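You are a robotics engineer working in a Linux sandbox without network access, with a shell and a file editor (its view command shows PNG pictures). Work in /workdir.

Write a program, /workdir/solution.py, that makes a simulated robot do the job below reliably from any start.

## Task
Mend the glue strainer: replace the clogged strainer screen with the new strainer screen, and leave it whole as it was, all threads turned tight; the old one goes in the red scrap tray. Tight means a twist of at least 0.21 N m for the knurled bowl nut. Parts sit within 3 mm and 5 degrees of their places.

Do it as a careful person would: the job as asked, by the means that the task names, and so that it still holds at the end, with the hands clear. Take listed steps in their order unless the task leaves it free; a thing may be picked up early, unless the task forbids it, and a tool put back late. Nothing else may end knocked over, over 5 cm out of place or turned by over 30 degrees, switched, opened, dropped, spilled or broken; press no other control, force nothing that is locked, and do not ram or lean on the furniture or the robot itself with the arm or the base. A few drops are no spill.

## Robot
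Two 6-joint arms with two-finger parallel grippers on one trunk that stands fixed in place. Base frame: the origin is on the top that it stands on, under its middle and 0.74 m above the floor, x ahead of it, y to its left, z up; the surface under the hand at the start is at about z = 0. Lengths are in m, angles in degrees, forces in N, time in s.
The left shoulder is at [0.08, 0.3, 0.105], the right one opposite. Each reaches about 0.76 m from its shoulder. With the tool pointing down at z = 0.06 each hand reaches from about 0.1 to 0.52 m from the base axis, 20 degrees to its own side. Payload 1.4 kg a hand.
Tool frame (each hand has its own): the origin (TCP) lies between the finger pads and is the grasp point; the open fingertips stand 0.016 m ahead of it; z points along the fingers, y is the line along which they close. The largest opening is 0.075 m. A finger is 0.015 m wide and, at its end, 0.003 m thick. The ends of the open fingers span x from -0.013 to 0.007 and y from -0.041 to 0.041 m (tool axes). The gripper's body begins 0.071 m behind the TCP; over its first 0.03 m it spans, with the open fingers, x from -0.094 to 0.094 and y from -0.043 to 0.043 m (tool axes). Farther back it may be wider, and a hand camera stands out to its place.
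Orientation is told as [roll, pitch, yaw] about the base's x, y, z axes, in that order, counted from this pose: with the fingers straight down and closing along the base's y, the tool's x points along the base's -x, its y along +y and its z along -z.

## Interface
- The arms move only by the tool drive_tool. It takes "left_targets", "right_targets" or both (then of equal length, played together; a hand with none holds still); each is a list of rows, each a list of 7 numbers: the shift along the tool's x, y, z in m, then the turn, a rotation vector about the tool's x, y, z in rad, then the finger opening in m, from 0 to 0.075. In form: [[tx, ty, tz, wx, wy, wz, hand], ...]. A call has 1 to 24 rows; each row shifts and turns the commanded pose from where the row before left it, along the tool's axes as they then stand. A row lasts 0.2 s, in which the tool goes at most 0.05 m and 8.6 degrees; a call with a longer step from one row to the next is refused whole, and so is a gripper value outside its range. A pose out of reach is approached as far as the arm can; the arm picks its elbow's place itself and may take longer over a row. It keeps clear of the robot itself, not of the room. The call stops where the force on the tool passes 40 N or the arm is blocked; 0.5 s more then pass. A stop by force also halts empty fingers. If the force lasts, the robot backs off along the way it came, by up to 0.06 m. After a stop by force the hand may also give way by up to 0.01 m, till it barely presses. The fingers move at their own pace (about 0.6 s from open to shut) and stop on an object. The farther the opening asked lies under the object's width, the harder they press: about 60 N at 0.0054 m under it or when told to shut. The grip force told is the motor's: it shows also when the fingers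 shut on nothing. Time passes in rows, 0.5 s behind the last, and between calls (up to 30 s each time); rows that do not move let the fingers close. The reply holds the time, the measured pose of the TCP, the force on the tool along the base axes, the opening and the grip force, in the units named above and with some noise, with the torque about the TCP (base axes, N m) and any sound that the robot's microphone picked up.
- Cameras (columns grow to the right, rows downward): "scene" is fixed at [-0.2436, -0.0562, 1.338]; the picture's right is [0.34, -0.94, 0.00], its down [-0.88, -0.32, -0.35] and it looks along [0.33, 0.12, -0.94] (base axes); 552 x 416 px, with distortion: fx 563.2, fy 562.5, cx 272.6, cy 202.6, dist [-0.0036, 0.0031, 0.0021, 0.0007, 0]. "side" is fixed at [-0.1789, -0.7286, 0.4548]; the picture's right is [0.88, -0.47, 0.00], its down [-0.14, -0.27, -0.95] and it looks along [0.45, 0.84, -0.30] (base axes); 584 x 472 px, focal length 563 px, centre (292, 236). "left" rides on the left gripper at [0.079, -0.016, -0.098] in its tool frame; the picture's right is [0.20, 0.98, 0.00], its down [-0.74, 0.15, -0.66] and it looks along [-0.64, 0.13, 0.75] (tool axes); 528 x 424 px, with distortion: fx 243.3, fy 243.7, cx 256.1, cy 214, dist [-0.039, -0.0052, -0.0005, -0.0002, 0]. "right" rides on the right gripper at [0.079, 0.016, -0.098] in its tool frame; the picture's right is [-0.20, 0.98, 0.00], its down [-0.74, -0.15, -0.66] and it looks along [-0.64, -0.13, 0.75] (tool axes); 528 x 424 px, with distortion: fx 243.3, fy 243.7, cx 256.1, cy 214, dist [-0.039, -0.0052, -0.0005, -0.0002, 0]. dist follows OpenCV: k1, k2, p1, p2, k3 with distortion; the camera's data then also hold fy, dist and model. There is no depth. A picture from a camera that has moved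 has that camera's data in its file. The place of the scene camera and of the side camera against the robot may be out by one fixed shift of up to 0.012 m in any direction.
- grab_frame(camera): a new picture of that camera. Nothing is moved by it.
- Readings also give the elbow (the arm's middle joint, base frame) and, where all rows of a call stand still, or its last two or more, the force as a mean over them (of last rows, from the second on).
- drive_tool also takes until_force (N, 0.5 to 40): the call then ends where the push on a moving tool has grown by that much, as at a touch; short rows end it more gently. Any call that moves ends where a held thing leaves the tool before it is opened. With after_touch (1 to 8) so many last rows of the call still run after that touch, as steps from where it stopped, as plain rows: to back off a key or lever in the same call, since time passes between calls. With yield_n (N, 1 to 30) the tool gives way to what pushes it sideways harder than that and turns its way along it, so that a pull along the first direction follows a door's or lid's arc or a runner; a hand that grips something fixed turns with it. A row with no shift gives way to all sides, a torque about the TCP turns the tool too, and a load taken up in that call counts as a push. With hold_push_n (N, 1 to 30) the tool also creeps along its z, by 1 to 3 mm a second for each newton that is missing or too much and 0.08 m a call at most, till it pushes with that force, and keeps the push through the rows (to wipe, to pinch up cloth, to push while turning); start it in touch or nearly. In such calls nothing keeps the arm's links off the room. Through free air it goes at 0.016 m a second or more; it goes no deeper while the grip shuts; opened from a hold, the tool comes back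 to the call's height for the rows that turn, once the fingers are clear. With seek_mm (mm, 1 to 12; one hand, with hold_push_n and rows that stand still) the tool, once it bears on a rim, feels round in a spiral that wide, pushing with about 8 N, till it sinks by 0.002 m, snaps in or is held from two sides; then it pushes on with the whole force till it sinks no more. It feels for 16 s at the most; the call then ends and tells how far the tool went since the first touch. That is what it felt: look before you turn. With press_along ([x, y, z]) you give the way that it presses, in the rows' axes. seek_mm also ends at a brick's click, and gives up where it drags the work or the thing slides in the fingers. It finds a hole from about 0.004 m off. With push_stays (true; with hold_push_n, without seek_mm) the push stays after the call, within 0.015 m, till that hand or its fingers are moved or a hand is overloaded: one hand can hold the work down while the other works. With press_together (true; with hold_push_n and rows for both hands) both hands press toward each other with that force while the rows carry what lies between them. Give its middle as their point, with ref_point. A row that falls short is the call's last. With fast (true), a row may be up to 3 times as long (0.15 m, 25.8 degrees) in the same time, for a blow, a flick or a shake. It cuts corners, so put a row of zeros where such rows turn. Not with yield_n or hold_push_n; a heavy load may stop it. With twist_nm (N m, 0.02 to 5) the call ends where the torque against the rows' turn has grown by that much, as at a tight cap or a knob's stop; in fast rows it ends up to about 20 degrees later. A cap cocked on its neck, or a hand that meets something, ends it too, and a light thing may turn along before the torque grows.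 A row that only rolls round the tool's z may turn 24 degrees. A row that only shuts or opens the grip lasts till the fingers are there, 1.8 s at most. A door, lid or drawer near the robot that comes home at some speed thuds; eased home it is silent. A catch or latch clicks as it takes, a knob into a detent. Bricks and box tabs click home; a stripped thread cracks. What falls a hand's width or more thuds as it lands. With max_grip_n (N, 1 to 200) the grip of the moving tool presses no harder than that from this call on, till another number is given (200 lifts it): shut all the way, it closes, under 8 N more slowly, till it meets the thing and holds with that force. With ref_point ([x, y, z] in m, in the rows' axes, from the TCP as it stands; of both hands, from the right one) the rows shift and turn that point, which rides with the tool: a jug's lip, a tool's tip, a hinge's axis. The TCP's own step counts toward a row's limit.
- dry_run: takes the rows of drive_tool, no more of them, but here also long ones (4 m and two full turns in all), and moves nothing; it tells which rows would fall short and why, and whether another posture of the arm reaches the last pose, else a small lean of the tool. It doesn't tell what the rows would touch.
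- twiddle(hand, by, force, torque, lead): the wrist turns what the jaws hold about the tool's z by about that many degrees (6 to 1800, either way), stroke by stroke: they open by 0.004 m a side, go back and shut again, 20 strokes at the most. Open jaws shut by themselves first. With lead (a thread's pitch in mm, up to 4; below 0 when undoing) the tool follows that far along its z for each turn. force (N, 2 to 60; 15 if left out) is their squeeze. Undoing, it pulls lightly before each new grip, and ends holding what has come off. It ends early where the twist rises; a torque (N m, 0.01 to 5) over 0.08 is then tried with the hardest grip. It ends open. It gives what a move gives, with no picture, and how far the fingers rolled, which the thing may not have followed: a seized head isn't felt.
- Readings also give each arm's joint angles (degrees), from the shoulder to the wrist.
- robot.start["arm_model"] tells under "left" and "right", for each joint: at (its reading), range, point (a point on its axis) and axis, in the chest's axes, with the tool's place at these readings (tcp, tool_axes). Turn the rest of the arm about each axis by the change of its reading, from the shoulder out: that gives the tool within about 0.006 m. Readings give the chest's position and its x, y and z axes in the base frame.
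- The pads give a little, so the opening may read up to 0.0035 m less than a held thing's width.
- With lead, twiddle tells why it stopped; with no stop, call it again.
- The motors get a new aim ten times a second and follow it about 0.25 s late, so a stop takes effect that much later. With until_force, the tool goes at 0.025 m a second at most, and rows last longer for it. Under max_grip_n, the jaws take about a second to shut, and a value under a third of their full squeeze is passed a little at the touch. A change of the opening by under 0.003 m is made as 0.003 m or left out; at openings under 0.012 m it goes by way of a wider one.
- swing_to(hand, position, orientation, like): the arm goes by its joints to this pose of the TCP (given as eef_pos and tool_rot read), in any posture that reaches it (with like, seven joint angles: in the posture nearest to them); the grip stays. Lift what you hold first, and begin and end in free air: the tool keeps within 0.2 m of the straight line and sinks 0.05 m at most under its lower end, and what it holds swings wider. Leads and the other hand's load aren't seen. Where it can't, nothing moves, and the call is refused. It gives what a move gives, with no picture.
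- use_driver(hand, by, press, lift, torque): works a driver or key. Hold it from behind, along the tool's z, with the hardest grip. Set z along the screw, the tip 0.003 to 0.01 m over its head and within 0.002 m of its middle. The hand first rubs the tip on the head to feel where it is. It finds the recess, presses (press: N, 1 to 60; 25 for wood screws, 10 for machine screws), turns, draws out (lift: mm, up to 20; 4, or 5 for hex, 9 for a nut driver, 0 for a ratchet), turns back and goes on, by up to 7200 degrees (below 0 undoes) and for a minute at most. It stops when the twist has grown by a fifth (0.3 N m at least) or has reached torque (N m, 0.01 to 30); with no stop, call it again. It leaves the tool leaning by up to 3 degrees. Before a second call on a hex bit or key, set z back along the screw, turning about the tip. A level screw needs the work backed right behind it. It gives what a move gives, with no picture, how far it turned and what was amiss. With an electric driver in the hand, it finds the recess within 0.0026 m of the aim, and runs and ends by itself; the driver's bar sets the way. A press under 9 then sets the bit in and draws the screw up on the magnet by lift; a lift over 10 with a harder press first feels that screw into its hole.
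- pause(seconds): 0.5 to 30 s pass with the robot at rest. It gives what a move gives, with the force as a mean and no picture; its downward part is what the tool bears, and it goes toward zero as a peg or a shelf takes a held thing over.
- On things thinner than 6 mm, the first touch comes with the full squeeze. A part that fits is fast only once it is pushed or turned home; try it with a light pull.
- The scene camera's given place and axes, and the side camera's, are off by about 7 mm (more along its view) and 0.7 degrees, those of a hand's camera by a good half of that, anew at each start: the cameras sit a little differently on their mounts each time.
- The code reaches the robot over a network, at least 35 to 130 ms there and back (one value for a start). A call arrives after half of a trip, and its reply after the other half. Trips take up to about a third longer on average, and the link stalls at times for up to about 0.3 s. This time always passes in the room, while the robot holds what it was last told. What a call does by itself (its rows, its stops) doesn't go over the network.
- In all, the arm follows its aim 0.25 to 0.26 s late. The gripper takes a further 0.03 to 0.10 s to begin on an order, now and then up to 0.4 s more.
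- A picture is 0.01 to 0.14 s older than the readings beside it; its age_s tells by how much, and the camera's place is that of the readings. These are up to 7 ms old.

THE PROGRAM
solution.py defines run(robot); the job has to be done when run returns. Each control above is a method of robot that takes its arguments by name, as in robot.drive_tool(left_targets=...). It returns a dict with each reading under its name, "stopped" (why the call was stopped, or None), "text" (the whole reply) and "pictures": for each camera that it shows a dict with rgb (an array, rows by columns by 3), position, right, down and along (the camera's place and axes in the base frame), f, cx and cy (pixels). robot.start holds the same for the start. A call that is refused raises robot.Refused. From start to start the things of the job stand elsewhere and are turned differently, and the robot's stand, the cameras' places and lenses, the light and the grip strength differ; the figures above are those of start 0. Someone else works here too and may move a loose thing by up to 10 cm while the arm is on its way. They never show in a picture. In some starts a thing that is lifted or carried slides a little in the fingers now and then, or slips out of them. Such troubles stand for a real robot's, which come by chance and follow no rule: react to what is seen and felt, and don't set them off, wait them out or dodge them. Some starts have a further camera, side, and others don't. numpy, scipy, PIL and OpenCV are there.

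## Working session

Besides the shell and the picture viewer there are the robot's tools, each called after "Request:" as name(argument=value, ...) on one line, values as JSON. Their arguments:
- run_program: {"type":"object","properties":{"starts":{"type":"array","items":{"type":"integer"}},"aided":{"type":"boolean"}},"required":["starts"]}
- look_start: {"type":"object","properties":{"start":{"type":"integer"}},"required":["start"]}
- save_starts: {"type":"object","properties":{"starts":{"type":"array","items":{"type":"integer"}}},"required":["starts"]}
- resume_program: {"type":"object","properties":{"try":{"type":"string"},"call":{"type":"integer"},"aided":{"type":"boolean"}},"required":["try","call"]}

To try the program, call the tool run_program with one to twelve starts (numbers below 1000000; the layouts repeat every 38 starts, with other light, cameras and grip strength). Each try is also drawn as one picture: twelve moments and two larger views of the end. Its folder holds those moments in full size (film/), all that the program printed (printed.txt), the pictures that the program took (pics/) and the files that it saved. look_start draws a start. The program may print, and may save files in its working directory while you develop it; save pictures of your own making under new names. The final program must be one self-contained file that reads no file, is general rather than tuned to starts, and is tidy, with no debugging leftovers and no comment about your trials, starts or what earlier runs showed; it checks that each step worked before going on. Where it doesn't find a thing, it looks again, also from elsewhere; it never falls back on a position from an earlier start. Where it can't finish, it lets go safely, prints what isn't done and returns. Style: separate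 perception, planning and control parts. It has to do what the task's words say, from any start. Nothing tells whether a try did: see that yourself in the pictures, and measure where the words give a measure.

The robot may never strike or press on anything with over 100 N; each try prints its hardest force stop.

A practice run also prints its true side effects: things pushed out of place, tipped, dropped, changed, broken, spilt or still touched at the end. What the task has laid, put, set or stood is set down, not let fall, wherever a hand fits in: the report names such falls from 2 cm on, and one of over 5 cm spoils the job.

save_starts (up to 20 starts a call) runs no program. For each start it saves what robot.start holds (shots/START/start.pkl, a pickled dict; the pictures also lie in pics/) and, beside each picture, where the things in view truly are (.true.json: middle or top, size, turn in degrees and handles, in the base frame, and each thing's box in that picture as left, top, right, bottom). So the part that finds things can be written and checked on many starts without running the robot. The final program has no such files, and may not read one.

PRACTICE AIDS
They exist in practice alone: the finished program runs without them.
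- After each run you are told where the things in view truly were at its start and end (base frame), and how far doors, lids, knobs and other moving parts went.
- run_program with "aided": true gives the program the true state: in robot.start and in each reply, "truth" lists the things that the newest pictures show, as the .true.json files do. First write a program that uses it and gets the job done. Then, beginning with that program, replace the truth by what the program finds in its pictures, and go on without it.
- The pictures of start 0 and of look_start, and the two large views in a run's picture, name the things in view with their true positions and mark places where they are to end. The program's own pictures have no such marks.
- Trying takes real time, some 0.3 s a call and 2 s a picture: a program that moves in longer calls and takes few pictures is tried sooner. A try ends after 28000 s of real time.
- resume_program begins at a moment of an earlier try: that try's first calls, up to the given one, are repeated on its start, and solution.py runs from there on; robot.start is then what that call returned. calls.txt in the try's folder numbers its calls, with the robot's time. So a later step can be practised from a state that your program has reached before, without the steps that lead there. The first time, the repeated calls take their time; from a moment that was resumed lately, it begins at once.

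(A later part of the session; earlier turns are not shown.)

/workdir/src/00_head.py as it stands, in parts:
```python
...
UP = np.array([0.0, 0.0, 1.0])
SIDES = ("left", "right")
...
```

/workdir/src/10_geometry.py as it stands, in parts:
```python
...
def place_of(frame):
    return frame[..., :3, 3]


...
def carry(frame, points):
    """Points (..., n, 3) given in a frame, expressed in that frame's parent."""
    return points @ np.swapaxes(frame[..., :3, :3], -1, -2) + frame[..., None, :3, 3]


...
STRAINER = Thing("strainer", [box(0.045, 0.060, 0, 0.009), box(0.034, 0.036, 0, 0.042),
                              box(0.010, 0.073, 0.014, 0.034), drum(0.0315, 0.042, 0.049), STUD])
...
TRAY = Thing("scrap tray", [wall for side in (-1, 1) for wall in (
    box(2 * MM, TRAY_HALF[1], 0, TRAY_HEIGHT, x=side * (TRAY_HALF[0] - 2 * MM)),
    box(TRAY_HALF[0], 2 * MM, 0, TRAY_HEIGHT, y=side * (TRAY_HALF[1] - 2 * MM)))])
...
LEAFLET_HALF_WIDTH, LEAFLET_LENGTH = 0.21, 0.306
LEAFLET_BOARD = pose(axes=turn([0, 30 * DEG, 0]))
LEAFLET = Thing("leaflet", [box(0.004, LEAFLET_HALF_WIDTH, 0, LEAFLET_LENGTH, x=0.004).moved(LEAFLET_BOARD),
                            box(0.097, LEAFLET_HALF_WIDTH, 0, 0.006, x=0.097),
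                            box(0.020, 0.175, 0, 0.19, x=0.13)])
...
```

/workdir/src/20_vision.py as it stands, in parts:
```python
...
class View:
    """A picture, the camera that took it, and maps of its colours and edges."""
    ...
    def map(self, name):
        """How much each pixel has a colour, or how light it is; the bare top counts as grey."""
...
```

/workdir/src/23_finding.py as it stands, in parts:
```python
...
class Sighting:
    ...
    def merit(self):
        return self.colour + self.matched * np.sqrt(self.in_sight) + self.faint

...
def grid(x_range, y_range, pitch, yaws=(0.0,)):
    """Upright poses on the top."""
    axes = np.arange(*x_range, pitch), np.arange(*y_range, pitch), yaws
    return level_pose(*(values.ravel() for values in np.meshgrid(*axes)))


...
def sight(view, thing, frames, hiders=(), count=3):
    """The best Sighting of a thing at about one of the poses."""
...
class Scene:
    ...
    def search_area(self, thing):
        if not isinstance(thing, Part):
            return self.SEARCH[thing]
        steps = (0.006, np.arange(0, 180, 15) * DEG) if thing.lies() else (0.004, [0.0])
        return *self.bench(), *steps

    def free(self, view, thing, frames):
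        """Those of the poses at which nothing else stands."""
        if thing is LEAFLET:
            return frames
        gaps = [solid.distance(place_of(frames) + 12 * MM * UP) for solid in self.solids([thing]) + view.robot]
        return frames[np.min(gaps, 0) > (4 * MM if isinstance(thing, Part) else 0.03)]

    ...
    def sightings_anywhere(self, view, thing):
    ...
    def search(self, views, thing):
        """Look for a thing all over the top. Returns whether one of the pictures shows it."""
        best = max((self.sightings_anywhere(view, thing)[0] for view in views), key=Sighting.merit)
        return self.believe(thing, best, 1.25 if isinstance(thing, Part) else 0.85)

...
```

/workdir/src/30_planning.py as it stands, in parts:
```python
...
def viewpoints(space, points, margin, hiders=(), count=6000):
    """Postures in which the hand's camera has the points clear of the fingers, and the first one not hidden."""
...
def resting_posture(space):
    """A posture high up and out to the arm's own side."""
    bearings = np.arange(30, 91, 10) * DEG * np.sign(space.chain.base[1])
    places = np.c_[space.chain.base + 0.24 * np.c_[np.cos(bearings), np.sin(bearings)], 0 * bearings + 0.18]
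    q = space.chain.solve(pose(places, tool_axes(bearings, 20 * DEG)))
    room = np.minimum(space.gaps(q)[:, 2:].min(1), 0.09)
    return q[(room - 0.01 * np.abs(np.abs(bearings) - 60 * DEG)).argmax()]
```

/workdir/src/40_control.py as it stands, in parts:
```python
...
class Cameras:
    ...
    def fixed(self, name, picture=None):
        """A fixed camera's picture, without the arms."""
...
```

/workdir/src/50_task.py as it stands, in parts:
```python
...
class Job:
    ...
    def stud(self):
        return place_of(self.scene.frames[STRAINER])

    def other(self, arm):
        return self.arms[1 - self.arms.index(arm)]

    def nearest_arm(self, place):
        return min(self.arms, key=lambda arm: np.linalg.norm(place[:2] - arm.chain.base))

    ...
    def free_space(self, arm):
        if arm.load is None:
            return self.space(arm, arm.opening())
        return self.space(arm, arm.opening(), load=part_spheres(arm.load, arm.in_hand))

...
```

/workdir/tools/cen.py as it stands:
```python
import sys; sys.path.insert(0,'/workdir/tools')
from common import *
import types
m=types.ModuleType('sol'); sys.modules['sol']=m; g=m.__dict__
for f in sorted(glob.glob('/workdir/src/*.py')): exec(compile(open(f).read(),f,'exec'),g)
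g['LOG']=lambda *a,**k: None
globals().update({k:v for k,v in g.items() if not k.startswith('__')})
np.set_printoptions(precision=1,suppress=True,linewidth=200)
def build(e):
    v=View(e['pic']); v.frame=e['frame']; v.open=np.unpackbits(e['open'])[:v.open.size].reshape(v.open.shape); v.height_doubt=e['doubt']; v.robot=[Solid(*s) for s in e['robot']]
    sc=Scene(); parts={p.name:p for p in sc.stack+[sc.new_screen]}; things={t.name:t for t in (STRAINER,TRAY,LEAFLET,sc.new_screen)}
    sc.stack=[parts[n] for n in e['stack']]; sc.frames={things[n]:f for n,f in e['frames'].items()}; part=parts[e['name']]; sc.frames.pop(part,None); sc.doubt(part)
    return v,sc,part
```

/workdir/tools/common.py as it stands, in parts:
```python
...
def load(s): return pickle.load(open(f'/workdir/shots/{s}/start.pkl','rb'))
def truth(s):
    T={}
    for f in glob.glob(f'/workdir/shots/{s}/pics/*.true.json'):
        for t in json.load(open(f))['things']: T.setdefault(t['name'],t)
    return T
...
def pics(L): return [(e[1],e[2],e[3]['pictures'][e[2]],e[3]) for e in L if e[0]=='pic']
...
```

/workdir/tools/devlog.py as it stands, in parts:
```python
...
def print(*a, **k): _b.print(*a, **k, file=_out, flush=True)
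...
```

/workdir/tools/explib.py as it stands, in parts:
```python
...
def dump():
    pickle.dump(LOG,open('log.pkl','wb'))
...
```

```bash
cd /workdir && cat src/20_vision.py; cat src/22_model.py
```

```text
# ======================================================================================
# Perception
# ======================================================================================

# A tint is a direction in log(red, green, blue) in which a thing stands out.
TINTS = {"blue": (-1, 0, 1), "not blue": (1, 0, -1), "red": (1, -1, 0), "brass": (0.6, 0.6, -0.9),
         "dark": (-0.4, -0.4, -0.4), "light": (0.4, 0.4, 0.4), "glassy": (-7, 3.5, 3.5), "any": (0, 0, 0)}


def ramp(value, low, high):
    return np.clip((value - low) / (high - low), 0, 1)


def blocked(eye, points, solids, grow=0.0):
    """Whether a solid lies between the eye and each point."""
    hidden = np.zeros(points.shape[:-1], bool)
    for solid in solids:
        half = np.add(solid.half, solid.pad + grow)
        start = (eye - place_of(solid.frame)) @ solid.frame[:3, :3]
        span = (points - eye) @ solid.frame[:3, :3]
        span = np.where(np.abs(span) < 1e-9, 1e-9, span)
        ends = (-half - start) / span, (half - start) / span
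        enter, leave = np.minimum(*ends).max(-1), np.maximum(*ends).min(-1)
        if solid.round:
            square = (span[..., :2] ** 2).sum(-1)
            middle = -(span[..., :2] @ start[:2]) / square
            width = middle ** 2 - (start[:2] @ start[:2] - half[0] ** 2) / square
            width = np.sign(width) * np.sqrt(np.abs(width))
            enter, leave = np.maximum(enter, middle - width), np.minimum(leave, middle + width)
        hidden |= (enter < leave) & (enter > 0) & (enter < 1)
    return hidden


class View:
    """A picture, the camera that took it, and maps of its colours and edges."""

    def __init__(self, picture):
        self.given = pose(picture["position"], squared_up([picture[k] for k in ("right", "down", "along")]))
        self.frame = self.given
        self.focal = np.array([picture["f"], picture.get("fy", picture["f"])])
        self.centre = np.array([picture["cx"], picture["cy"]])
        self.dist = picture.get("dist", np.zeros(5))
        self.rgb = cv2.GaussianBlur(np.asarray(picture["rgb"], np.float32), (0, 0), 0.5)
        self.size = np.array(self.rgb.shape[1::-1])
        self.open = np.ones(self.rgb.shape[:2], np.uint8)      # 0 where the hand itself shows
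        self.maps = {}
        self.height_doubt = 0.0     # how far the camera's height over the top may be off
        self.robot = []             # solids: the robot as it stood

    def eye(self):
        return place_of(self.frame)

    def pixels(self, points):
        """Where points show; far outside the picture if they lie behind or beside the camera."""
        local = (points - self.eye()) @ self.frame[:3, :3]
        depth = np.maximum(local[..., 2], 1e-6)
        x, y = local[..., 0] / depth, local[..., 1] / depth
        k1, k2, p1, p2, k3 = self.dist
        r2 = np.minimum(x * x + y * y, 3.0)
        gain = 1 + r2 * (k1 + r2 * (k2 + r2 * k3))
        bent = [x * (gain + 2 * p1 * y) + p2 * r2, y * (gain + 2 * p2 * x) + p1 * r2]
        return np.clip(np.stack(bent, -1) * self.focal + self.centre, -1e4, 1e4)

    def at(self, image, pixels):
        """The values of a map at pixels; 0 outside it and on the hand."""
        column, row = np.moveaxis(np.rint(pixels).astype(int), -1, 0)
        inside = (column > 0) & (column < self.size[0] - 1) & (row > 0) & (row < self.size[1] - 1)
        column, row = column * inside, row * inside
        return image[row, column] * (inside & (self.open[row, column] > 0))

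    def shows(self, points):
        return self.at(self.open, self.pixels(points)) > 0

    def leave_out(self, corners):
        hull = cv2.convexHull(np.rint(self.pixels(corners)).astype(np.int32))
        cv2.fillConvexPoly(self.open, hull, 0)
        cv2.polylines(self.open, [hull], True, 0, 4)

    def colours_at(self, pixels):
        pixels = pixels.astype(np.float32)
        return cv2.remap(self.rgb, pixels[..., 0], pixels[..., 1], cv2.INTER_LINEAR,
                         borderMode=cv2.BORDER_REPLICATE)

    def map(self, name):
        """How much each pixel has a colour, or how light it is; the bare top counts as grey."""
        if name not in self.maps:
            logs = np.log(self.rgb + 8)
            top = self.pixels(np.mgrid[-0.04:0.3:0.01, -0.45:0.45:0.01, 0:1].reshape(3, -1).T)
            top = top[self.at(self.open, top) > 0]
            grey = np.log(self.colours_at(top[None])[0] + 8) if len(top) > 100 else logs.reshape(-1, 3)
            level = logs.mean(-1) - np.median(grey.mean(1))
            red, green, blue = np.moveaxis(logs - np.median(grey - grey.mean(1, keepdims=True), 0), -1, 0)
            self.maps.update(red=ramp(red - green, 0.4, 0.7), blue=ramp(blue - red, 0.2, 0.5),
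                             brass=ramp(green - blue, 0.2, 0.5) * ramp(red - green, -0.05, 0.05),
                             coloured=ramp(np.ptp([red, green, blue], axis=0), 0.2, 0.45),
                             level=level,
                             glassy=cv2.GaussianBlur((green + blue) / 2 - red, (0, 0), 1.2))
        return self.maps[name]

    def edges(self, blur):
        """Complex map: the strength of edges, from 0 to 1, at twice the angle of their normal."""
        if blur not in self.maps:
            logs = cv2.GaussianBlur(np.log(self.rgb + 20), (0, 0), 0.7)
            dx, dy = (cv2.Sobel(logs, -1, *order, scale=1 / 8) for order in ((1, 0), (0, 1)))
            xx, yy, xy = (cv2.GaussianBlur(m.mean(-1), (0, 0), blur) for m in (dx * dx, dy * dy, dx * dy))
            self.maps[blur] = (xx - yy + 2j * xy) / (xx + yy + 0.015 ** 2 / blur)
        return self.maps[blur]


@dataclass
class Outline:
    """Points on the edges of a thing, as seen from one or many eyes."""
    points: np.ndarray      # (..., n, 3)
    along: np.ndarray       # the edge's direction
    inward: np.ndarray      # toward the side that has the tint
    tint: np.ndarray
    weight: np.ndarray      # (..., n, 1); 0 where the edge is not to be seen

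    @staticmethod
    def of(points, along, inward, tint, weight=1.0):
        *vectors, weight = np.broadcast_arrays(points, along, inward, np.array(TINTS[tint], float),
                                               np.asarray(weight, float)[..., None])
        return Outline(*vectors, weight[..., :1])

    @staticmethod
    def join(pieces):
        lead = np.broadcast_shapes(*(piece.points.shape[:-2] for piece in pieces))
        return Outline(*(np.concatenate([np.broadcast_to(a, lead + a.shape[-2:]) for a in arrays], -2)
                         for arrays in zip(*(vars(piece).values() for piece in pieces))))

    def moved(self, frame):
        axes = np.swapaxes(frame[..., :3, :3], -1, -2)
        return Outline(carry(frame, self.points), self.along @ axes, self.inward @ axes, self.tint, self.weight)

    def part(self, chosen):
        return Outline(*(values[chosen] for values in vars(self).values()))

    def behind(self, solids, eye, grow=1.5 * MM):
        """The outline without what the solids hide."""
        seen = ~blocked(eye, self.points, solids, grow)
        return Outline(self.points, self.along, self.inward, self.tint, self.weight * seen[..., None])


def segment(start, end, inward, count, tint, weight=1.0):
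    start, end = np.asarray(start, float)[..., None, :], np.asarray(end, float)[..., None, :]
    points = start + (end - start) * ((np.arange(count)[:, None] + 1) / (count + 1))
    return Outline.of(points, unit(end - start), np.asarray(inward, float)[..., None, :], tint,
                      np.asarray(weight)[..., None])


def arc(radius, height, middle, half, count, tint, weight=1.0):
    """Part of a level circle about the z axis, reaching `half` to either side of the angle `middle`."""
    angles = np.asarray(middle)[..., None] + np.multiply.outer(half, (2 * np.arange(count) + 1) / count - 1)
    outward = np.stack([np.cos(angles), np.sin(angles), 0 * angles], -1)
    return Outline.of(radius * outward + height * UP, np.cross(UP, outward), -outward, tint,
                      np.asarray(weight)[..., None])


def facing(eye, radius):
    """The direction of the eye from the z axis, and half the angle of a cylinder that it sees."""
    away = np.maximum(np.hypot(eye[..., 0], eye[..., 1]), radius)
    return np.arctan2(eye[..., 1], eye[..., 0]), np.arccos(radius / away)


def flanks(eye, radius, bottom, top, count, tint):
    """The two lines that bound an upright cylinder."""
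    middle, half = facing(eye, radius)
    lines = []
    for angle in (middle - half, middle + half):
        outward = np.stack([np.cos(angle), np.sin(angle), 0 * angle], -1)
        foot = radius * outward
        lines.append(segment(foot + bottom * UP, foot + top * UP, -outward, count, tint, half > 0.3))
    return Outline.join(lines)


def drum_outline(eye, radius, bottom, top, count, tint, top_tint=None):
    """The silhouette of a cylinder along z."""
    middle, half = facing(eye, radius)
    pieces = [flanks(eye, radius, bottom, top, int(count * (top - bottom) / radius / 7) + 1, tint)]
    for level, shows, end_tint in ((top, eye[..., 2] > top, top_tint or tint), (bottom, eye[..., 2] < bottom, tint)):
        if shows.any():
            pieces.append(arc(radius, level, middle + np.pi, np.pi - half, count, end_tint, shows))
        if not shows.all():
            pieces.append(arc(radius, level, middle, half, count * 2 // 3, end_tint, ~shows & (half > 0.3)))
    return Outline.join(pieces)


def box_outline(eye, half_x, half_y, bottom, top, count, tint):
    """The silhouette of a level box from above, without its upright edges."""
    pieces = []
    for x, y in ((1, 0), (0, 1), (-1, 0), (0, -1)):
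        outward = np.array([x, y, 0.0])
        middle, side = outward * [half_x, half_y, 0], np.array([-y * half_x, x * half_y, 0])
        middle = middle + np.where((eye - middle) @ outward > 0, bottom, top)[..., None] * UP
        pieces.append(segment(middle - side, middle + side, -outward, count, tint))
    return Outline.join(pieces)


def likeness(view, outline, blur):
    """From about 0 to 1, how well the picture's edges run along outlines (..., n)."""
    pixels = view.pixels(outline.points)
    along = view.pixels(outline.points + 0.2 * MM * outline.along) - pixels
    along = along[..., 0] + 1j * along[..., 1]
    agreement = -(view.at(view.edges(blur), pixels) * np.conj(along) ** 2).real / (np.abs(along) ** 2 + 1e-12)
    weight = outline.weight[..., 0]
    return (agreement * weight).sum(-1) / np.maximum(weight.sum(-1), 1)


def trace(view, outline, reach):
    """Look across an outline, `reach` pixels either way, for the edges it stands for.

    Returns the pixels found, the normals there, their weights, and which points were in sight.
    """
    pixels = view.pixels(outline.points)
    along = unit(view.pixels(outline.points + 0.1 * MM * outline.along) - pixels)
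    normals = np.stack([-along[:, 1], along[:, 0]], 1)
    inward = view.pixels(outline.points + 0.1 * MM * outline.inward) - pixels
    normals *= np.where((normals * inward).sum(1) < 0, -1, 1)[:, None]
    shifts = np.arange(-reach - 1.5, reach + 1.6, 0.25)
    across = pixels[:, None] + shifts[:, None] * normals[:, None]
    colours = np.mean([view.colours_at(across + shift * along[:, None]) for shift in (-1, 0, 1)], 0)
    strength = np.linalg.norm(colours[:, 9:-3] - colours[:, 3:-9], axis=-1)
    logs = np.log(colours + 8)
    tinted = ((logs[:, 12:] - logs[:, :-12]) * outline.tint[:, None]).sum(-1)
    strength = np.where(outline.tint.any(1)[:, None], (strength + 8) * ramp(tinted, 0, 0.2), strength)
    shifts = shifts[6:-6]
    peaks = strength == ndimage.maximum_filter1d(strength, 5, axis=1)
    peaks[:, [0, -1]] = False
    merit = peaks * np.sqrt(strength) * np.exp(-(shifts / reach) ** 2)
    best = merit.argmax(1)
    in_sight = (view.at(view.open, pixels) > 0) & (outline.weight[:, 0] > 0)
    found = ramp((strength * peaks)[np.arange(len(best)), best], 4, 12) * in_sight
    return pixels + shifts[best, None] * normals, normals, found * outline.weight[:, 0], in_sight


@dataclass
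class Fit:
    """A thing's pose as fitted to the edges in one picture."""
    frame: np.ndarray
    rates: np.ndarray       # |rates @ nudge - misses| is how badly a nudged pose fits the edges alone
    misses: np.ndarray
    in_sight: float         # share of the outline that could be seen
    matched: float          # share of that which lies on an edge


EDGE_NOISE = 0.7    # pixels


def fit_outline(view, outline_from, start, spread, reaches, hiders=()):
    """Move a thing from `start` till its outline lies on the picture's edges.

    outline_from(eye) gives the outline in the thing's own frame; `spread` holds the
    standard deviations, or the covariance, of the nudge that may be needed.
    """
    stiffness = np.linalg.inv(np.diag(np.square(spread)) if np.ndim(spread) == 1 else spread)
    step, probes = np.zeros(6), np.vstack([np.zeros(6), 1e-6 * np.eye(6)])
    for reach in reaches:
        frame = nudge(start, step)
        outline = outline_from(carry(inverse(frame), view.eye()[None])[0])
        found, normals, weight, in_sight = trace(view, outline.moved(frame).behind(hiders, view.eye()), reach)
        for _ in range(4):
            frame = nudge(start, step)
            off = ((found - view.pixels(carry(nudge(frame, probes), outline.points))) * normals).sum(-1)
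            trust = np.sqrt(weight / (1 + (off[0] / max(reach / 4, 0.5)) ** 2)) / max(reach / 4, EDGE_NOISE)
            rates, misses = (off[0] - off[1:]).T / 1e-6 * trust[:, None], off[0] * trust
            step += np.linalg.solve(rates.T @ rates + stiffness, rates.T @ misses - stiffness @ step)
    basis, rates = np.linalg.qr(rates)
    on_edge = (weight > 0.3 * outline.weight[:, 0]) & (np.abs(off[0]) < 1)
    return Fit(frame, rates, basis.T @ misses, in_sight.sum() / max((outline.weight > 0).sum(), 1),
               on_edge.sum() / max(in_sight.sum(), 1))


# ---- where an arm truly is

class ArmModel:
    """How an arm truly stands, and where its camera sits, given what its motors read.

    The unknowns are fitted to pictures of the arm's own fingers and of the strainer: the joints'
    offsets and their sag under load, nudges of the camera's mount and of the arm's foot, and the
    strainer's turn.
    """
    OFFSET, SAG, MOUNT, FOOT, YAW = slice(0, 6), slice(6, 12), slice(12, 18), slice(18, 24), 24
    SPREAD = np.r_[[2 * DEG] * 6, [0.001, 0.04, 0.05, 0.07, 0.15, 0.001], [4 * MM] * 3, [0.4 * DEG] * 3,
                   [3 * MM, 3 * MM, 3 * MM, 0.4 * DEG, 0.7 * DEG, 0.1 * DEG], 0.7 * DEG]
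    UNEXPLAINED = np.array([0.4 * MM] * 3 + [0.15 * DEG] * 3)

    def __init__(self, start, side):
        self.side, self.chain = side, Chain(start, side)
        self.mount = inverse(self.chain.tool) @ View(start["pictures"][side]).given
        self.values, self.covariance = 0 * self.SPREAD, np.diag(self.SPREAD ** 2)
        self.anchor = np.eye(4)     # the strainer as first found
        self.sightings = []
        self.body = self.chain      # the chain where it truly stands

    def strainer(self, values):
        return self.anchor @ level_pose(0.0, 0.0, values[..., self.YAW])

    def foot(self, values):
        foot = pose((*self.chain.base, 0))
        return nudge(foot, values[..., self.FOOT]) @ inverse(foot)

    def error(self, q, values):
        return values[..., self.OFFSET] + values[..., self.SAG] * self.chain.levers(q)

    def true_joints(self, read):
        return read + self.error(read, self.values)

    def read_joints(self, q):
        return q - self.error(q - self.error(q, self.values), self.values)

    def true_mount(self, values=None):
        return nudge(self.mount, (self.values if values is None else values)[..., self.MOUNT])

    def camera(self, read):
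        return self.body.forward(self.true_joints(read)) @ self.true_mount()

    def predict(self, read, values):
        """The camera's pose from the strainer at these readings, or from the tool if there are none."""
        if read is None:
            return self.true_mount(values)
        tool = self.foot(values) @ self.chain.forward(read + self.error(read, values))
        return inverse(self.strainer(values)) @ tool @ self.true_mount(values)

    def shift(self, read, frame, believed, values):
        """The nudge from a fitted frame to where the unknowns put the thing, for a camera at `believed`."""
        return step_between(frame, believed @ inverse(self.predict(read, values)))

    def trials(self):
        return self.values + 1e-6 * np.eye(len(self.values) + 1, len(self.values), -1)

    def doubt(self, read, frame, believed):
        """The covariance of the pose in which the strainer, or the tool, will show."""
        shifts = self.shift(read, frame, believed, self.trials())
        rates = (shifts[1:] - shifts[0]).T / 1e-6
        return rates @ self.covariance @ rates.T + np.diag(2 * self.UNEXPLAINED) ** 2

    def note(self, read, fit, believed):
        """Learn from a fit of the strainer, or of the fingers if `read` is None."""
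        loose = fit.rates * self.UNEXPLAINED * (0.3 if read is None else 1)
        soften = np.linalg.inv(np.linalg.cholesky(np.eye(6) + loose @ loose.T))
        self.sightings.append((read, fit.frame, believed, soften @ fit.rates, soften @ fit.misses))
        for _ in range(2):
            trials = self.trials()
            rows = [trials / self.SPREAD]
            for *sighting, rates, misses in self.sightings:
                off = self.shift(*sighting, trials) @ rates.T - misses
                rows.append(off / np.sqrt(1 + off[0] @ off[0] / 25))
            off = np.hstack(rows)
            rates = (off[1:] - off[0]).T / 1e-6
            self.covariance = np.linalg.inv(rates.T @ rates)
            self.values = self.values - self.covariance @ rates.T @ off[0]
        self.correct()

    def correct(self, motion=np.eye(4)):
        """Let the arm stand where the unknowns say, moved by what a picture has shown to be left."""
        self.body = self.chain.moved(motion @ self.foot(self.values))


def learn_fingers(model, view, opening):
    """Fit the camera's mount to where a picture shows the fingers."""
    outline, start = fingers_outline(model.side, opening), np.eye(4)
    view.frame = model.true_mount()
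    if not model.sightings:
        shifts = pose(np.mgrid[-15:16:1.5, -15:16:1.5, -15:16:1.5].reshape(3, -1).T * MM)
        start = shifts[likeness(view, outline.moved(shifts), 1.5).argmax()]
    fit = fit_outline(view, lambda _: outline, start, model.doubt(None, start, view.frame), (4, 3, 2))
    if fit.matched > 0.55:
        model.note(None, fit, view.frame)


def search_strainer(view, expected, doubt, stack):
    """The strainer's pose where the camera may be centimetres and degrees off: first its foot, then its lean.

    The uppermost part that shows well helps to tell the lean, though it may have some play on the stud.
    """
    def outline_from(eye):
        helpers = [part for part in stack if not part.is_clear()][-1:]
        return Outline.join([strainer_outline(eye, stack)]
                            + [seated_outline(part, eye) for part in helpers if part.name != "nut"])

    outline = outline_from(eyes_in(expected, view))
    low, high = (outline.part((outline.weight[:, 0] > 0) & ((outline.points[:, 2] > 0.06) == up))
                 for up in (False, True))
    steps = np.mgrid[-33:34:3, -45:46:3, -24:25:8, 0:1, 0:1, -8:9:4].reshape(6, -1).T * np.repeat([MM, DEG], 3)
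    leans = np.mgrid[0:1, 0:1, 0:1, -9:9.1:0.75, -9:9.1:0.75, 0:1].reshape(6, -1).T * DEG
    feet, fits = nudge(expected, steps), [fit_outline(view, outline_from, expected, doubt, (6, 4, 3, 2))]
    merit = batched(lambda some: likeness(view, low.moved(some), 1.5), feet)
    for foot in peaks(feet, merit, 8, ring(0.06, 0, 4), 7 * MM):
        frames = nudge(foot, leans)
        start = frames[likeness(view, high.moved(frames), 1.5).argmax()]
        fits.append(fit_outline(view, outline_from, start, [0.01, 0.01, 0.015, 0.04, 0.04, 0.06], (6, 5, 4, 3, 2)))
    return max(fits, key=lambda fit: fit.matched * fit.in_sight).frame


def learn_strainer(model, view, read, stack):
    """Improve the model from a hand's picture of the strainer. Returns whether the picture showed it."""
    model.correct()
    view.frame, expected = model.camera(read), model.strainer(model.values)
    doubt = model.doubt(read, expected, view.frame)
    fit_from = partial(fit_outline, view, partial(strainer_outline, stack=stack))
    if np.trace(doubt[:3, :3]) > (3 * MM) ** 2:
        fit, needed = fit_from(search_strainer(view, expected, doubt, stack), model.UNEXPLAINED, (2,)), 0.68
    else:
        fit, needed = fit_from(expected, doubt, (6, 4, 3, 2)), 0.58
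    LOG('strainer', fit=fit, expected=expected)
    if fit.matched < needed or fit.in_sight < 0.4:
        return False
    model.note(read, fit, view.frame)
    seen_from = model.strainer(model.values) @ inverse(fit.frame) @ view.frame
    model.correct(seen_from @ inverse(model.camera(read)))
    view.frame = seen_from
    return True
```

```bash
cd /workdir && cat > tools/first.py <<'EOF'
"""What the first pictures give for the strainer (and others), against the truth."""
from cen import *
import sys
class R:
    class Refused(Exception): pass
def job_of(s):
    r=R(); r.start=load(s); return Job(r)
def first(s,things=None):
    job=job_of(s); T=truth(s); sc=job.scene; pics=job.robot.start['pictures']; out={}
    views={n:job.cameras.fixed(n,pics[n]) for n in job.cameras.fixed_names}
    job.search(LEAFLET,[[v] for v in views.values()]+[[View(pics[x]) for x in SIDES]])
    true={STRAINER:T['knurled bowl nut'],TRAY:T.get('red scrap tray')}
    for thing in things or (STRAINER,):
        for n,v in views.items():
            b=sc.sightings_anywhere(v,thing)[0]
            t=true[thing]
            err=np.inf if b.frame is None or t is None else np.linalg.norm(place_of(b.frame)[:2]-np.array(t.get('centre'))[:2])
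            out[thing.name,n]=(err*1e3,b.colour,b.in_sight,b.matched,b.merit())
    return out
if __name__=='__main__':
    for s in map(int,sys.argv[1:]):
        print(s,*['%s %s err %.0f col %.2f sight %.2f match %.2f merit %.2f |'%(*k,*v) for k,v in first(s).items()])
EOF
cd tools && OMP_NUM_THREADS=1 python first.py 182 185 0 1 2
```

```text
182 strainer scene err 6 col 0.37 sight 1.00 match 0.46 merit 0.83 | strainer side err 7 col 0.09 sight 1.00 match 0.61 merit 0.70 |
185 strainer scene err 2 col 0.90 sight 1.00 match 0.63 merit 1.53 | strainer side err 6 col 0.95 sight 0.64 match 0.27 merit 1.16 |
0 strainer scene err 1 col 1.57 sight 1.00 match 0.83 merit 2.41 | strainer side err 10 col 0.45 sight 1.00 match 0.69 merit 1.14 |
1 strainer scene err 2 col 0.74 sight 1.00 match 0.75 merit 1.49 | strainer side err 19 col 0.79 sight 1.00 match 0.42 merit 1.21 |
2 strainer scene err 2 col 1.44 sight 0.83 match 0.81 merit 2.18 | strainer side err 4 col 0.53 sight 0.98 match 0.51 merit 1.04 |
```

Request:
save_starts(starts=[1000,1001,1002,1003,1004,1005,1006,1007,1008,1009,1010,1011,1012,1013,1014,1015,1016,1017,1018,1019])

```text
shots/1000: start.pkl, pics/000_scene.true.json, pics/000_right.true.json, pics/000_left.true.json, pics/000_side.true.json
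shots/1001: start.pkl, pics/000_scene.true.json, pics/000_right.true.json, pics/000_left.true.json, pics/000_side.true.json
shots/1002: start.pkl, pics/000_scene.true.json, pics/000_right.true.json, pics/000_left.true.json, pics/000_side.true.json
shots/1003: start.pkl, pics/000_scene.true.json, pics/000_right.true.json, pics/000_left.true.json, pics/000_side.true.json
shots/1004: start.pkl, pics/000_scene.true.json, pics/000_right.true.json, pics/000_left.true.json, pics/000_side.true.json
shots/1005: start.pkl, pics/000_scene.true.json, pics/000_right.true.json, pics/000_left.true.json, pics/000_side.true.json
shots/1006: start.pkl, pics/000_scene.true.json, pics/000_right.true.json, pics/000_left.true.json, pics/000_side.true.json
shots/1007: start.pkl, pics/000_scene.true.json, pics/000_right.true.json, pics/000_left.true.json, pics/000_side.true.json
shots/1008: start.pkl, pics/000_scene.true.json, pics/000_right.true.json, pics/000_left.true.json, pics/000_side.true.json
shots/1009: start.pkl, pics/000_scene.true.json, pics/000_right.true.json, pics/000_left.true.json, pics/000_side.true.json
shots/1010: start.pkl, pics/000_scene.true.json, pics/000_right.true.json, pics/000_left.true.json, pics/000_side.true.json
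shots/1011: start.pkl, pics/000_scene.true.json, pics/000_right.true.json, pics/000_left.true.json, pics/000_side.true.json
shots/1012: start.pkl, pics/000_scene.true.json, pics/000_right.true.json, pics/000_left.true.json, pics/000_side.true.json
shots/1013: start.pkl, pics/000_scene.true.json, pics/000_right.true.json, pics/000_left.true.json, pics/000_side.true.json
shots/1014: start.pkl, pics/000_scene.true.json, pics/000_right.true.json, pics/000_left.true.json, pics/000_side.true.json
shots/1015: start.pkl, pics/000_scene.true.json, pics/000_right.true.json, pics/000_left.true.json, pics/000_side.true.json
shots/1016: start.pkl, pics/000_scene.true.json, pics/000_right.true.json, pics/000_left.true.json, pics/000_side.true.json
shots/1017: start.pkl, pics/000_scene.true.json, pics/000_right.true.json, pics/000_left.true.json, pics/000_side.true.json
shots/1018: start.pkl, pics/000_scene.true.json, pics/000_right.true.json, pics/000_left.true.json, pics/000_side.true.json
shots/1019: start.pkl, pics/000_scene.true.json, pics/000_right.true.json, pics/000_left.true.json, pics/000_side.true.json
```

Request:
save_starts(starts=[1020,1021,1022,1023,1024,1025,1026,1027,1028,1029,1030,1031,1032,1033,1034,1035,1036,1037,1038,1039])

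```text
shots/1020: start.pkl, pics/000_scene.true.json, pics/000_right.true.json, pics/000_left.true.json, pics/000_side.true.json
shots/1021: start.pkl, pics/000_scene.true.json, pics/000_right.true.json, pics/000_left.true.json, pics/000_side.true.json
shots/1022: start.pkl, pics/000_scene.true.json, pics/000_right.true.json, pics/000_left.true.json, pics/000_side.true.json
shots/1023: start.pkl, pics/000_scene.true.json, pics/000_right.true.json, pics/000_left.true.json, pics/000_side.true.json
shots/1024: start.pkl, pics/000_scene.true.json, pics/000_right.true.json, pics/000_left.true.json, pics/000_side.true.json
shots/1025: start.pkl, pics/000_scene.true.json, pics/000_right.true.json, pics/000_left.true.json, pics/000_side.true.json
shots/1026: start.pkl, pics/000_scene.true.json, pics/000_right.true.json, pics/000_left.true.json, pics/000_side.true.json
shots/1027: start.pkl, pics/000_scene.true.json, pics/000_right.true.json, pics/000_left.true.json, pics/000_side.true.json
shots/1028: start.pkl, pics/000_scene.true.json, pics/000_right.true.json, pics/000_left.true.json, pics/000_side.true.json
shots/1029: start.pkl, pics/000_scene.true.json, pics/000_right.true.json, pics/000_left.true.json, pics/000_side.true.json
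shots/1030: start.pkl, pics/000_scene.true.json, pics/000_right.true.json, pics/000_left.true.json, pics/000_side.true.json
shots/1031: start.pkl, pics/000_scene.true.json, pics/000_right.true.json, pics/000_left.true.json, pics/000_side.true.json
shots/1032: start.pkl, pics/000_scene.true.json, pics/000_right.true.json, pics/000_left.true.json, pics/000_side.true.json
shots/1033: start.pkl, pics/000_scene.true.json, pics/000_right.true.json, pics/000_left.true.json, pics/000_side.true.json
shots/1034: start.pkl, pics/000_scene.true.json, pics/000_right.true.json, pics/000_left.true.json, pics/000_side.true.json
shots/1035: start.pkl, pics/000_scene.true.json, pics/000_right.true.json, pics/000_left.true.json, pics/000_side.true.json
shots/1036: start.pkl, pics/000_scene.true.json, pics/000_right.true.json, pics/000_left.true.json, pics/000_side.true.json
shots/1037: start.pkl, pics/000_scene.true.json, pics/000_right.true.json, pics/000_left.true.json, pics/000_side.true.json
shots/1038: start.pkl, pics/000_scene.true.json, pics/000_right.true.json, pics/000_left.true.json, pics/000_side.true.json
shots/1039: start.pkl, pics/000_scene.true.json, pics/000_right.true.json, pics/000_left.true.json, pics/000_side.true.json
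```

Request:
save_starts(starts=[1040,1041,1042,1043,1044,1045,1046,1047,1048,1049,1050,1051,1052,1053,1054,1055,1056,1057,1058,1059])

```text
shots/1040: start.pkl, pics/000_scene.true.json, pics/000_right.true.json, pics/000_left.true.json, pics/000_side.true.json
shots/1041: start.pkl, pics/000_scene.true.json, pics/000_right.true.json, pics/000_left.true.json, pics/000_side.true.json
shots/1042: start.pkl, pics/000_scene.true.json, pics/000_right.true.json, pics/000_left.true.json, pics/000_side.true.json
shots/1043: start.pkl, pics/000_scene.true.json, pics/000_right.true.json, pics/000_left.true.json, pics/000_side.true.json
shots/1044: start.pkl, pics/000_scene.true.json, pics/000_right.true.json, pics/000_left.true.json, pics/000_side.true.json
shots/1045: start.pkl, pics/000_scene.true.json, pics/000_right.true.json, pics/000_left.true.json, pics/000_side.true.json
shots/1046: start.pkl, pics/000_scene.true.json, pics/000_right.true.json, pics/000_left.true.json, pics/000_side.true.json
shots/1047: start.pkl, pics/000_scene.true.json, pics/000_right.true.json, pics/000_left.true.json, pics/000_side.true.json
shots/1048: start.pkl, pics/000_scene.true.json, pics/000_right.true.json, pics/000_left.true.json, pics/000_side.true.json
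shots/1049: start.pkl, pics/000_scene.true.json, pics/000_right.true.json, pics/000_left.true.json, pics/000_side.true.json
shots/1050: start.pkl, pics/000_scene.true.json, pics/000_right.true.json, pics/000_left.true.json, pics/000_side.true.json
shots/1051: start.pkl, pics/000_scene.true.json, pics/000_right.true.json, pics/000_left.true.json, pics/000_side.true.json
shots/1052: start.pkl, pics/000_scene.true.json, pics/000_right.true.json, pics/000_left.true.json, pics/000_side.true.json
shots/1053: start.pkl, pics/000_scene.true.json, pics/000_right.true.json, pics/000_left.true.json, pics/000_side.true.json
shots/1054: start.pkl, pics/000_scene.true.json, pics/000_right.true.json, pics/000_left.true.json, pics/000_side.true.json
shots/1055: start.pkl, pics/000_scene.true.json, pics/000_right.true.json, pics/000_left.true.json, pics/000_side.true.json
shots/1056: start.pkl, pics/000_scene.true.json, pics/000_right.true.json, pics/000_left.true.json, pics/000_side.true.json
shots/1057: start.pkl, pics/000_scene.true.json, pics/000_right.true.json, pics/000_left.true.json, pics/000_side.true.json
shots/1058: start.pkl, pics/000_scene.true.json, pics/000_right.true.json, pics/000_left.true.json, pics/000_side.true.json
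shots/1059: start.pkl, pics/000_scene.true.json, pics/000_right.true.json, pics/000_left.true.json, pics/000_side.true.json
```

Request:
save_starts(starts=[1060,1061,1062,1063,1064,1065,1066,1067,1068,1069,1070,1071,1072,1073,1074,1075,1076,1077,1078,1079])

```text
shots/1060: start.pkl, pics/000_scene.true.json, pics/000_right.true.json, pics/000_left.true.json, pics/000_side.true.json
shots/1061: start.pkl, pics/000_scene.true.json, pics/000_right.true.json, pics/000_left.true.json, pics/000_side.true.json
shots/1062: start.pkl, pics/000_scene.true.json, pics/000_right.true.json, pics/000_left.true.json, pics/000_side.true.json
shots/1063: start.pkl, pics/000_scene.true.json, pics/000_right.true.json, pics/000_left.true.json, pics/000_side.true.json
shots/1064: start.pkl, pics/000_scene.true.json, pics/000_right.true.json, pics/000_left.true.json, pics/000_side.true.json
shots/1065: start.pkl, pics/000_scene.true.json, pics/000_right.true.json, pics/000_left.true.json, pics/000_side.true.json
shots/1066: start.pkl, pics/000_scene.true.json, pics/000_right.true.json, pics/000_left.true.json, pics/000_side.true.json
shots/1067: start.pkl, pics/000_scene.true.json, pics/000_right.true.json, pics/000_left.true.json, pics/000_side.true.json
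shots/1068: start.pkl, pics/000_scene.true.json, pics/000_right.true.json, pics/000_left.true.json, pics/000_side.true.json
shots/1069: start.pkl, pics/000_scene.true.json, pics/000_right.true.json, pics/000_left.true.json, pics/000_side.true.json
shots/1070: start.pkl, pics/000_scene.true.json, pics/000_right.true.json, pics/000_left.true.json, pics/000_side.true.json
shots/1071: start.pkl, pics/000_scene.true.json, pics/000_right.true.json, pics/000_left.true.json, pics/000_side.true.json
shots/1072: start.pkl, pics/000_scene.true.json, pics/000_right.true.json, pics/000_left.true.json, pics/000_side.true.json
shots/1073: start.pkl, pics/000_scene.true.json, pics/000_right.true.json, pics/000_left.true.json, pics/000_side.true.json
shots/1074: start.pkl, pics/000_scene.true.json, pics/000_right.true.json, pics/000_left.true.json, pics/000_side.true.json
shots/1075: start.pkl, pics/000_scene.true.json, pics/000_right.true.json, pics/000_left.true.json, pics/000_side.true.json
shots/1076: start.pkl, pics/000_scene.true.json, pics/000_right.true.json, pics/000_left.true.json, pics/000_side.true.json
shots/1077: start.pkl, pics/000_scene.true.json, pics/000_right.true.json, pics/000_left.true.json, pics/000_side.true.json
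shots/1078: start.pkl, pics/000_scene.true.json, pics/000_right.true.json, pics/000_left.true.json, pics/000_side.true.json
shots/1079: start.pkl, pics/000_scene.true.json, pics/000_right.true.json, pics/000_left.true.json, pics/000_side.true.json
```

Request:
save_starts(starts=[1080,1081,1082,1083,1084,1085,1086,1087,1088,1089,1090,1091,1092,1093,1094,1095,1096,1097,1098,1099])

```text
shots/1080: start.pkl, pics/000_scene.true.json, pics/000_right.true.json, pics/000_left.true.json, pics/000_side.true.json
shots/1081: start.pkl, pics/000_scene.true.json, pics/000_right.true.json, pics/000_left.true.json, pics/000_side.true.json
shots/1082: start.pkl, pics/000_scene.true.json, pics/000_right.true.json, pics/000_left.true.json, pics/000_side.true.json
shots/1083: start.pkl, pics/000_scene.true.json, pics/000_right.true.json, pics/000_left.true.json, pics/000_side.true.json
shots/1084: start.pkl, pics/000_scene.true.json, pics/000_right.true.json, pics/000_left.true.json, pics/000_side.true.json
shots/1085: start.pkl, pics/000_scene.true.json, pics/000_right.true.json, pics/000_left.true.json, pics/000_side.true.json
shots/1086: start.pkl, pics/000_scene.true.json, pics/000_right.true.json, pics/000_left.true.json, pics/000_side.true.json
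shots/1087: start.pkl, pics/000_scene.true.json, pics/000_right.true.json, pics/000_left.true.json, pics/000_side.true.json
shots/1088: start.pkl, pics/000_scene.true.json, pics/000_right.true.json, pics/000_left.true.json, pics/000_side.true.json
shots/1089: start.pkl, pics/000_scene.true.json, pics/000_right.true.json, pics/000_left.true.json, pics/000_side.true.json
shots/1090: start.pkl, pics/000_scene.true.json, pics/000_right.true.json, pics/000_left.true.json, pics/000_side.true.json
shots/1091: start.pkl, pics/000_scene.true.json, pics/000_right.true.json, pics/000_left.true.json, pics/000_side.true.json
shots/1092: start.pkl, pics/000_scene.true.json, pics/000_right.true.json, pics/000_left.true.json, pics/000_side.true.json
shots/1093: start.pkl, pics/000_scene.true.json, pics/000_right.true.json, pics/000_left.true.json, pics/000_side.true.json
shots/1094: start.pkl, pics/000_scene.true.json, pics/000_right.true.json, pics/000_left.true.json, pics/000_side.true.json
shots/1095: start.pkl, pics/000_scene.true.json, pics/000_right.true.json, pics/000_left.true.json, pics/000_side.true.json
shots/1096: start.pkl, pics/000_scene.true.json, pics/000_right.true.json, pics/000_left.true.json, pics/000_side.true.json
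shots/1097: start.pkl, pics/000_scene.true.json, pics/000_right.true.json, pics/000_left.true.json, pics/000_side.true.json
shots/1098: start.pkl, pics/000_scene.true.json, pics/000_right.true.json, pics/000_left.true.json, pics/000_side.true.json
shots/1099: start.pkl, pics/000_scene.true.json, pics/000_right.true.json, pics/000_left.true.json, pics/000_side.true.json
```

Request:
save_starts(starts=[1100,1101,1102,1103,1104,1105,1106,1107,1108,1109,1110,1111,1112,1113,1114,1115,1116,1117,1118,1119])

```text
shots/1100: start.pkl, pics/000_scene.true.json, pics/000_right.true.json, pics/000_left.true.json, pics/000_side.true.json
shots/1101: start.pkl, pics/000_scene.true.json, pics/000_right.true.json, pics/000_left.true.json, pics/000_side.true.json
shots/1102: start.pkl, pics/000_scene.true.json, pics/000_right.true.json, pics/000_left.true.json, pics/000_side.true.json
shots/1103: start.pkl, pics/000_scene.true.json, pics/000_right.true.json, pics/000_left.true.json, pics/000_side.true.json
shots/1104: start.pkl, pics/000_scene.true.json, pics/000_right.true.json, pics/000_left.true.json, pics/000_side.true.json
shots/1105: start.pkl, pics/000_scene.true.json, pics/000_right.true.json, pics/000_left.true.json, pics/000_side.true.json
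shots/1106: start.pkl, pics/000_scene.true.json, pics/000_right.true.json, pics/000_left.true.json, pics/000_side.true.json
shots/1107: start.pkl, pics/000_scene.true.json, pics/000_right.true.json, pics/000_left.true.json, pics/000_side.true.json
shots/1108: start.pkl, pics/000_scene.true.json, pics/000_right.true.json, pics/000_left.true.json, pics/000_side.true.json
shots/1109: start.pkl, pics/000_scene.true.json, pics/000_right.true.json, pics/000_left.true.json, pics/000_side.true.json
start 1110: the simulator could not run this start; take another
shots/1111: start.pkl, pics/000_scene.true.json, pics/000_right.true.json, pics/000_left.true.json, pics/000_side.true.json
shots/1112: start.pkl, pics/000_scene.true.json, pics/000_right.true.json, pics/000_left.true.json, pics/000_side.true.json
shots/1113: start.pkl, pics/000_scene.true.json, pics/000_right.true.json, pics/000_left.true.json, pics/000_side.true.json
shots/1114: start.pkl, pics/000_scene.true.json, pics/000_right.true.json, pics/000_left.true.json, pics/000_side.true.json
shots/1115: start.pkl, pics/000_scene.true.json, pics/000_right.true.json, pics/000_left.true.json, pics/000_side.true.json
shots/1116: start.pkl, pics/000_scene.true.json, pics/000_right.true.json, pics/000_left.true.json, pics/000_side.true.json
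shots/1117: start.pkl, pics/000_scene.true.json, pics/000_right.true.json, pics/000_left.true.json, pics/000_side.true.json
shots/1118: start.pkl, pics/000_scene.true.json, pics/000_right.true.json, pics/000_left.true.json, pics/000_side.true.json
shots/1119: start.pkl, pics/000_scene.true.json, pics/000_right.true.json, pics/000_left.true.json, pics/000_side.true.json
```

```bash
cd /workdir/tools && cat > /tmp/f1.py <<'EOF'
import sys; sys.path.insert(0,'/workdir/tools')
from first import *
from multiprocessing import Pool
def one(s):
    job=job_of(s); T=truth(s); sc=job.scene; pics=job.robot.start['pictures']; out={}
    views={n:job.cameras.fixed(n,pics[n]) for n in job.cameras.fixed_names}
    job.search(LEAFLET,[[v] for v in views.values()]+[[View(pics[x]) for x in SIDES]])
    t=T.get('leaflet'); f=sc.frames.get(LEAFLET)
    out['leaflet']=None if f is None else (np.nan if t is None else np.linalg.norm(carry(f@LEAFLET_BOARD,np.array([[0,0,LEAFLET_LENGTH/2]]))[0][:2]-np.array(t['centre'])[:2])*1e3)
    t=T.get('knurled bowl nut') or T.get('clear strainer bowl')
    for n,v in views.items():
        b=sc.sightings_anywhere(v,STRAINER)[0]
        out[n]=(np.inf if b.frame is None else np.linalg.norm(place_of(b.frame)[:2]-np.array(t['centre'])[:2])*1e3,b.colour,b.in_sight,b.matched,b.merit())
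    return s,out
if __name__=='__main__':
    with Pool(2) as p: R=dict(p.map(one,STARTS))
    pickle.dump(R,open('/tmp/f1.pkl','wb'))
    print(len(R),'with side',sum('side' in o for o in R.values()))
    for s,o in R.items():
        if o['scene'][4]<1.15 or o['scene'][0]>8 or o['leaflet'] is None or o['leaflet']>25:
            print(s,'leaflet',o['leaflet'] and round(o['leaflet']),*['| %s err %.0f col %.2f sight %.2f match %.2f merit %.2f'%(n,*o[n]) for n in ('scene','side') if n in o])
EOF
time OMP_NUM_THREADS=1 timeout 570 python /tmp/f1.py
```

```text
158 with side 158
9 leaflet 28 | scene err 9 col 0.79 sight 1.00 match 0.67 merit 1.46 | side err 7 col 0.39 sight 1.00 match 0.66 merit 1.05
182 leaflet 16 | scene err 6 col 0.37 sight 1.00 match 0.46 merit 0.83 | side err 7 col 0.09 sight 1.00 match 0.61 merit 0.70
1095 leaflet 31 | scene err 11 col 1.65 sight 1.00 match 0.75 merit 2.40 | side err 1 col 0.60 sight 1.00 match 0.52 merit 1.12
real	2m42.005s
user	5m3.416s
sys	0m8.935s
```

```bash
cd /workdir/tools && cat > /tmp/f2.py <<'EOF'
import sys; sys.path.insert(0,'/workdir/tools')
from first import *
from multiprocessing import Pool
def setup(s):
    job=job_of(s); sc=job.scene; pics=job.robot.start['pictures']
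    views=[[job.cameras.fixed(n,pics[n])] for n in job.cameras.fixed_names]
    job.search(LEAFLET,views+[[View(pics[x]) for x in SIDES]])
    for t in (STRAINER,TRAY): job.search(t,views)
    return job,views
def one(s):
    job,views=setup(s); sc=job.scene
    if STRAINER not in sc.frames: return s,None
    true=sc.frames.pop(STRAINER); false=[]
    for (v,) in views:
        fr=sc.free(v,STRAINER,grid(*sc.search_area(STRAINER))); fr=fr[np.linalg.norm(place_of(fr)-place_of(true),axis=1)>0.06]
        false.append(round(float(sight(v,STRAINER,fr,[],5).merit()),2))
    sc.frames[STRAINER]=true
    for a in job.arms: a.at_rest=resting_posture(job.free_space(a))
    near=job.nearest_arm(job.stud()); far=job.other(near); pts=job.stud()+np.outer([0,0.15],UP)
    return s,(place_of(true)[:2].round(2).tolist(),false,[len(viewpoints(job.free_space(a),pts,m)) for a in (near,far) for m in (0.05,0.035,0.021)])
if __name__=='__main__':
    with Pool(2) as p: R=dict(p.map(one,[s for s in STARTS if s<1040]))
    F=np.array([o[1] for o in R.values() if o]); print('false merits',np.percentile(F,[50,90,97,100],axis=0).T.round(2).tolist())
    for s,o in R.items():
        if s<1000: print(s,o)
EOF
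time OMP_NUM_THREADS=1 timeout 570 python /tmp/f2.py
```

```text
false merits [[0.58, 0.83, 1.0, 1.06], [0.56, 0.83, 1.03, 1.13]]
0 ([0.17, 0.15], [0.58, 0.55], [5, 18, 45, 31, 43, 45])
1 ([0.17, 0.15], [0.49, 0.59], [6, 17, 46, 32, 45, 47])
2 ([0.17, 0.15], [0.46, 0.51], [7, 20, 47, 33, 46, 48])
3 ([0.12, 0.1], [0.32, 0.34], [14, 29, 64, 33, 48, 57])
4 ([0.17, 0.15], [0.63, 0.49], [5, 18, 44, 31, 43, 45])
5 ([0.17, 0.1], [0.43, 1.13], [27, 44, 78, 44, 58, 65])
6 ([0.17, -0.05], [0.61, 0.47], [40, 67, 108, 55, 80, 108])
7 ([0.17, 0.15], [0.69, 0.48], [7, 20, 49, 31, 44, 46])
9 ([0.16, 0.14], [0.47, 0.58], [9, 22, 53, 31, 48, 53])
10 ([0.17, 0.15], [0.51, 0.41], [5, 17, 44, 33, 45, 47])
11 ([0.17, 0.15], [0.94, 0.6], [5, 18, 44, 33, 46, 48])
12 ([0.17, 0.05], [0.71, 0.69], [57, 79, 120, 46, 64, 80])
13 ([0.17, 0.15], [0.71, 0.54], [8, 21, 48, 33, 46, 48])
14 ([0.17, 0.1], [0.6, 0.52], [27, 47, 83, 45, 59, 66])
15 ([0.17, 0.15], [0.55, 0.59], [5, 18, 44, 33, 46, 48])
16 ([0.17, 0.15], [0.73, 0.64], [5, 19, 45, 31, 43, 45])
17 ([0.17, 0.05], [0.55, 0.46], [57, 78, 119, 47, 64, 80])
18 ([0.17, 0.15], [0.95, 0.31], [7, 18, 46, 33, 45, 47])
19 ([0.17, 0.15], [0.64, 0.56], [6, 20, 46, 31, 43, 45])
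20 ([0.17, -0.05], [0.59, 0.6], [42, 69, 111, 53, 77, 109])
21 ([0.17, 0.15], [0.6, 0.31], [5, 19, 44, 34, 47, 49])
22 ([0.12, 0.1], [0.52, 0.93], [13, 30, 64, 34, 50, 59])
23 ([0.17, 0.1], [0.48, 0.79], [26, 44, 81, 43, 57, 63])
24 ([0.17, 0.1], [0.66, 0.41], [26, 46, 82, 44, 57, 64])
25 ([0.17, 0.15], [0.56, 0.56], [6, 19, 45, 31, 43, 45])
26 ([0.17, 0.05], [0.52, 0.23], [55, 79, 120, 45, 62, 77])
27 ([0.17, -0.05], [0.44, 0.73], [45, 72, 112, 57, 80, 110])
28 ([0.17, 0.05], [0.76, 0.35], [56, 78, 119, 45, 62, 78])
29 ([0.17, 0.05], [0.45, 0.61], [56, 77, 118, 45, 62, 78])
30 ([0.17, 0.15], [0.57, 0.81], [5, 17, 43, 32, 45, 47])
31 ([0.17, 0.15], [0.69, 0.79], [6, 19, 46, 31, 43, 45])
32 ([0.17, 0.1], [0.56, 0.76], [27, 46, 83, 44, 58, 65])
33 ([0.17, 0.15], [0.82, 0.35], [6, 18, 46, 33, 46, 48])
34 ([0.17, -0.05], [0.68, 0.54], [39, 66, 108, 56, 80, 110])
35 ([0.12, 0.1], [0.5, 0.43], [11, 29, 63, 35, 51, 60])
36 ([0.17, 0.15], [0.67, 0.56], [6, 18, 45, 31, 43, 45])
37 ([0.17, 0.15], [1.02, 0.59], [7, 19, 47, 34, 47, 49])
182 None
185 ([0.17, 0.15], [0.63, 0.31], [8, 20, 49, 34, 47, 50])
real	2m25.272s
user	4m36.325s
sys	0m5.725s
```

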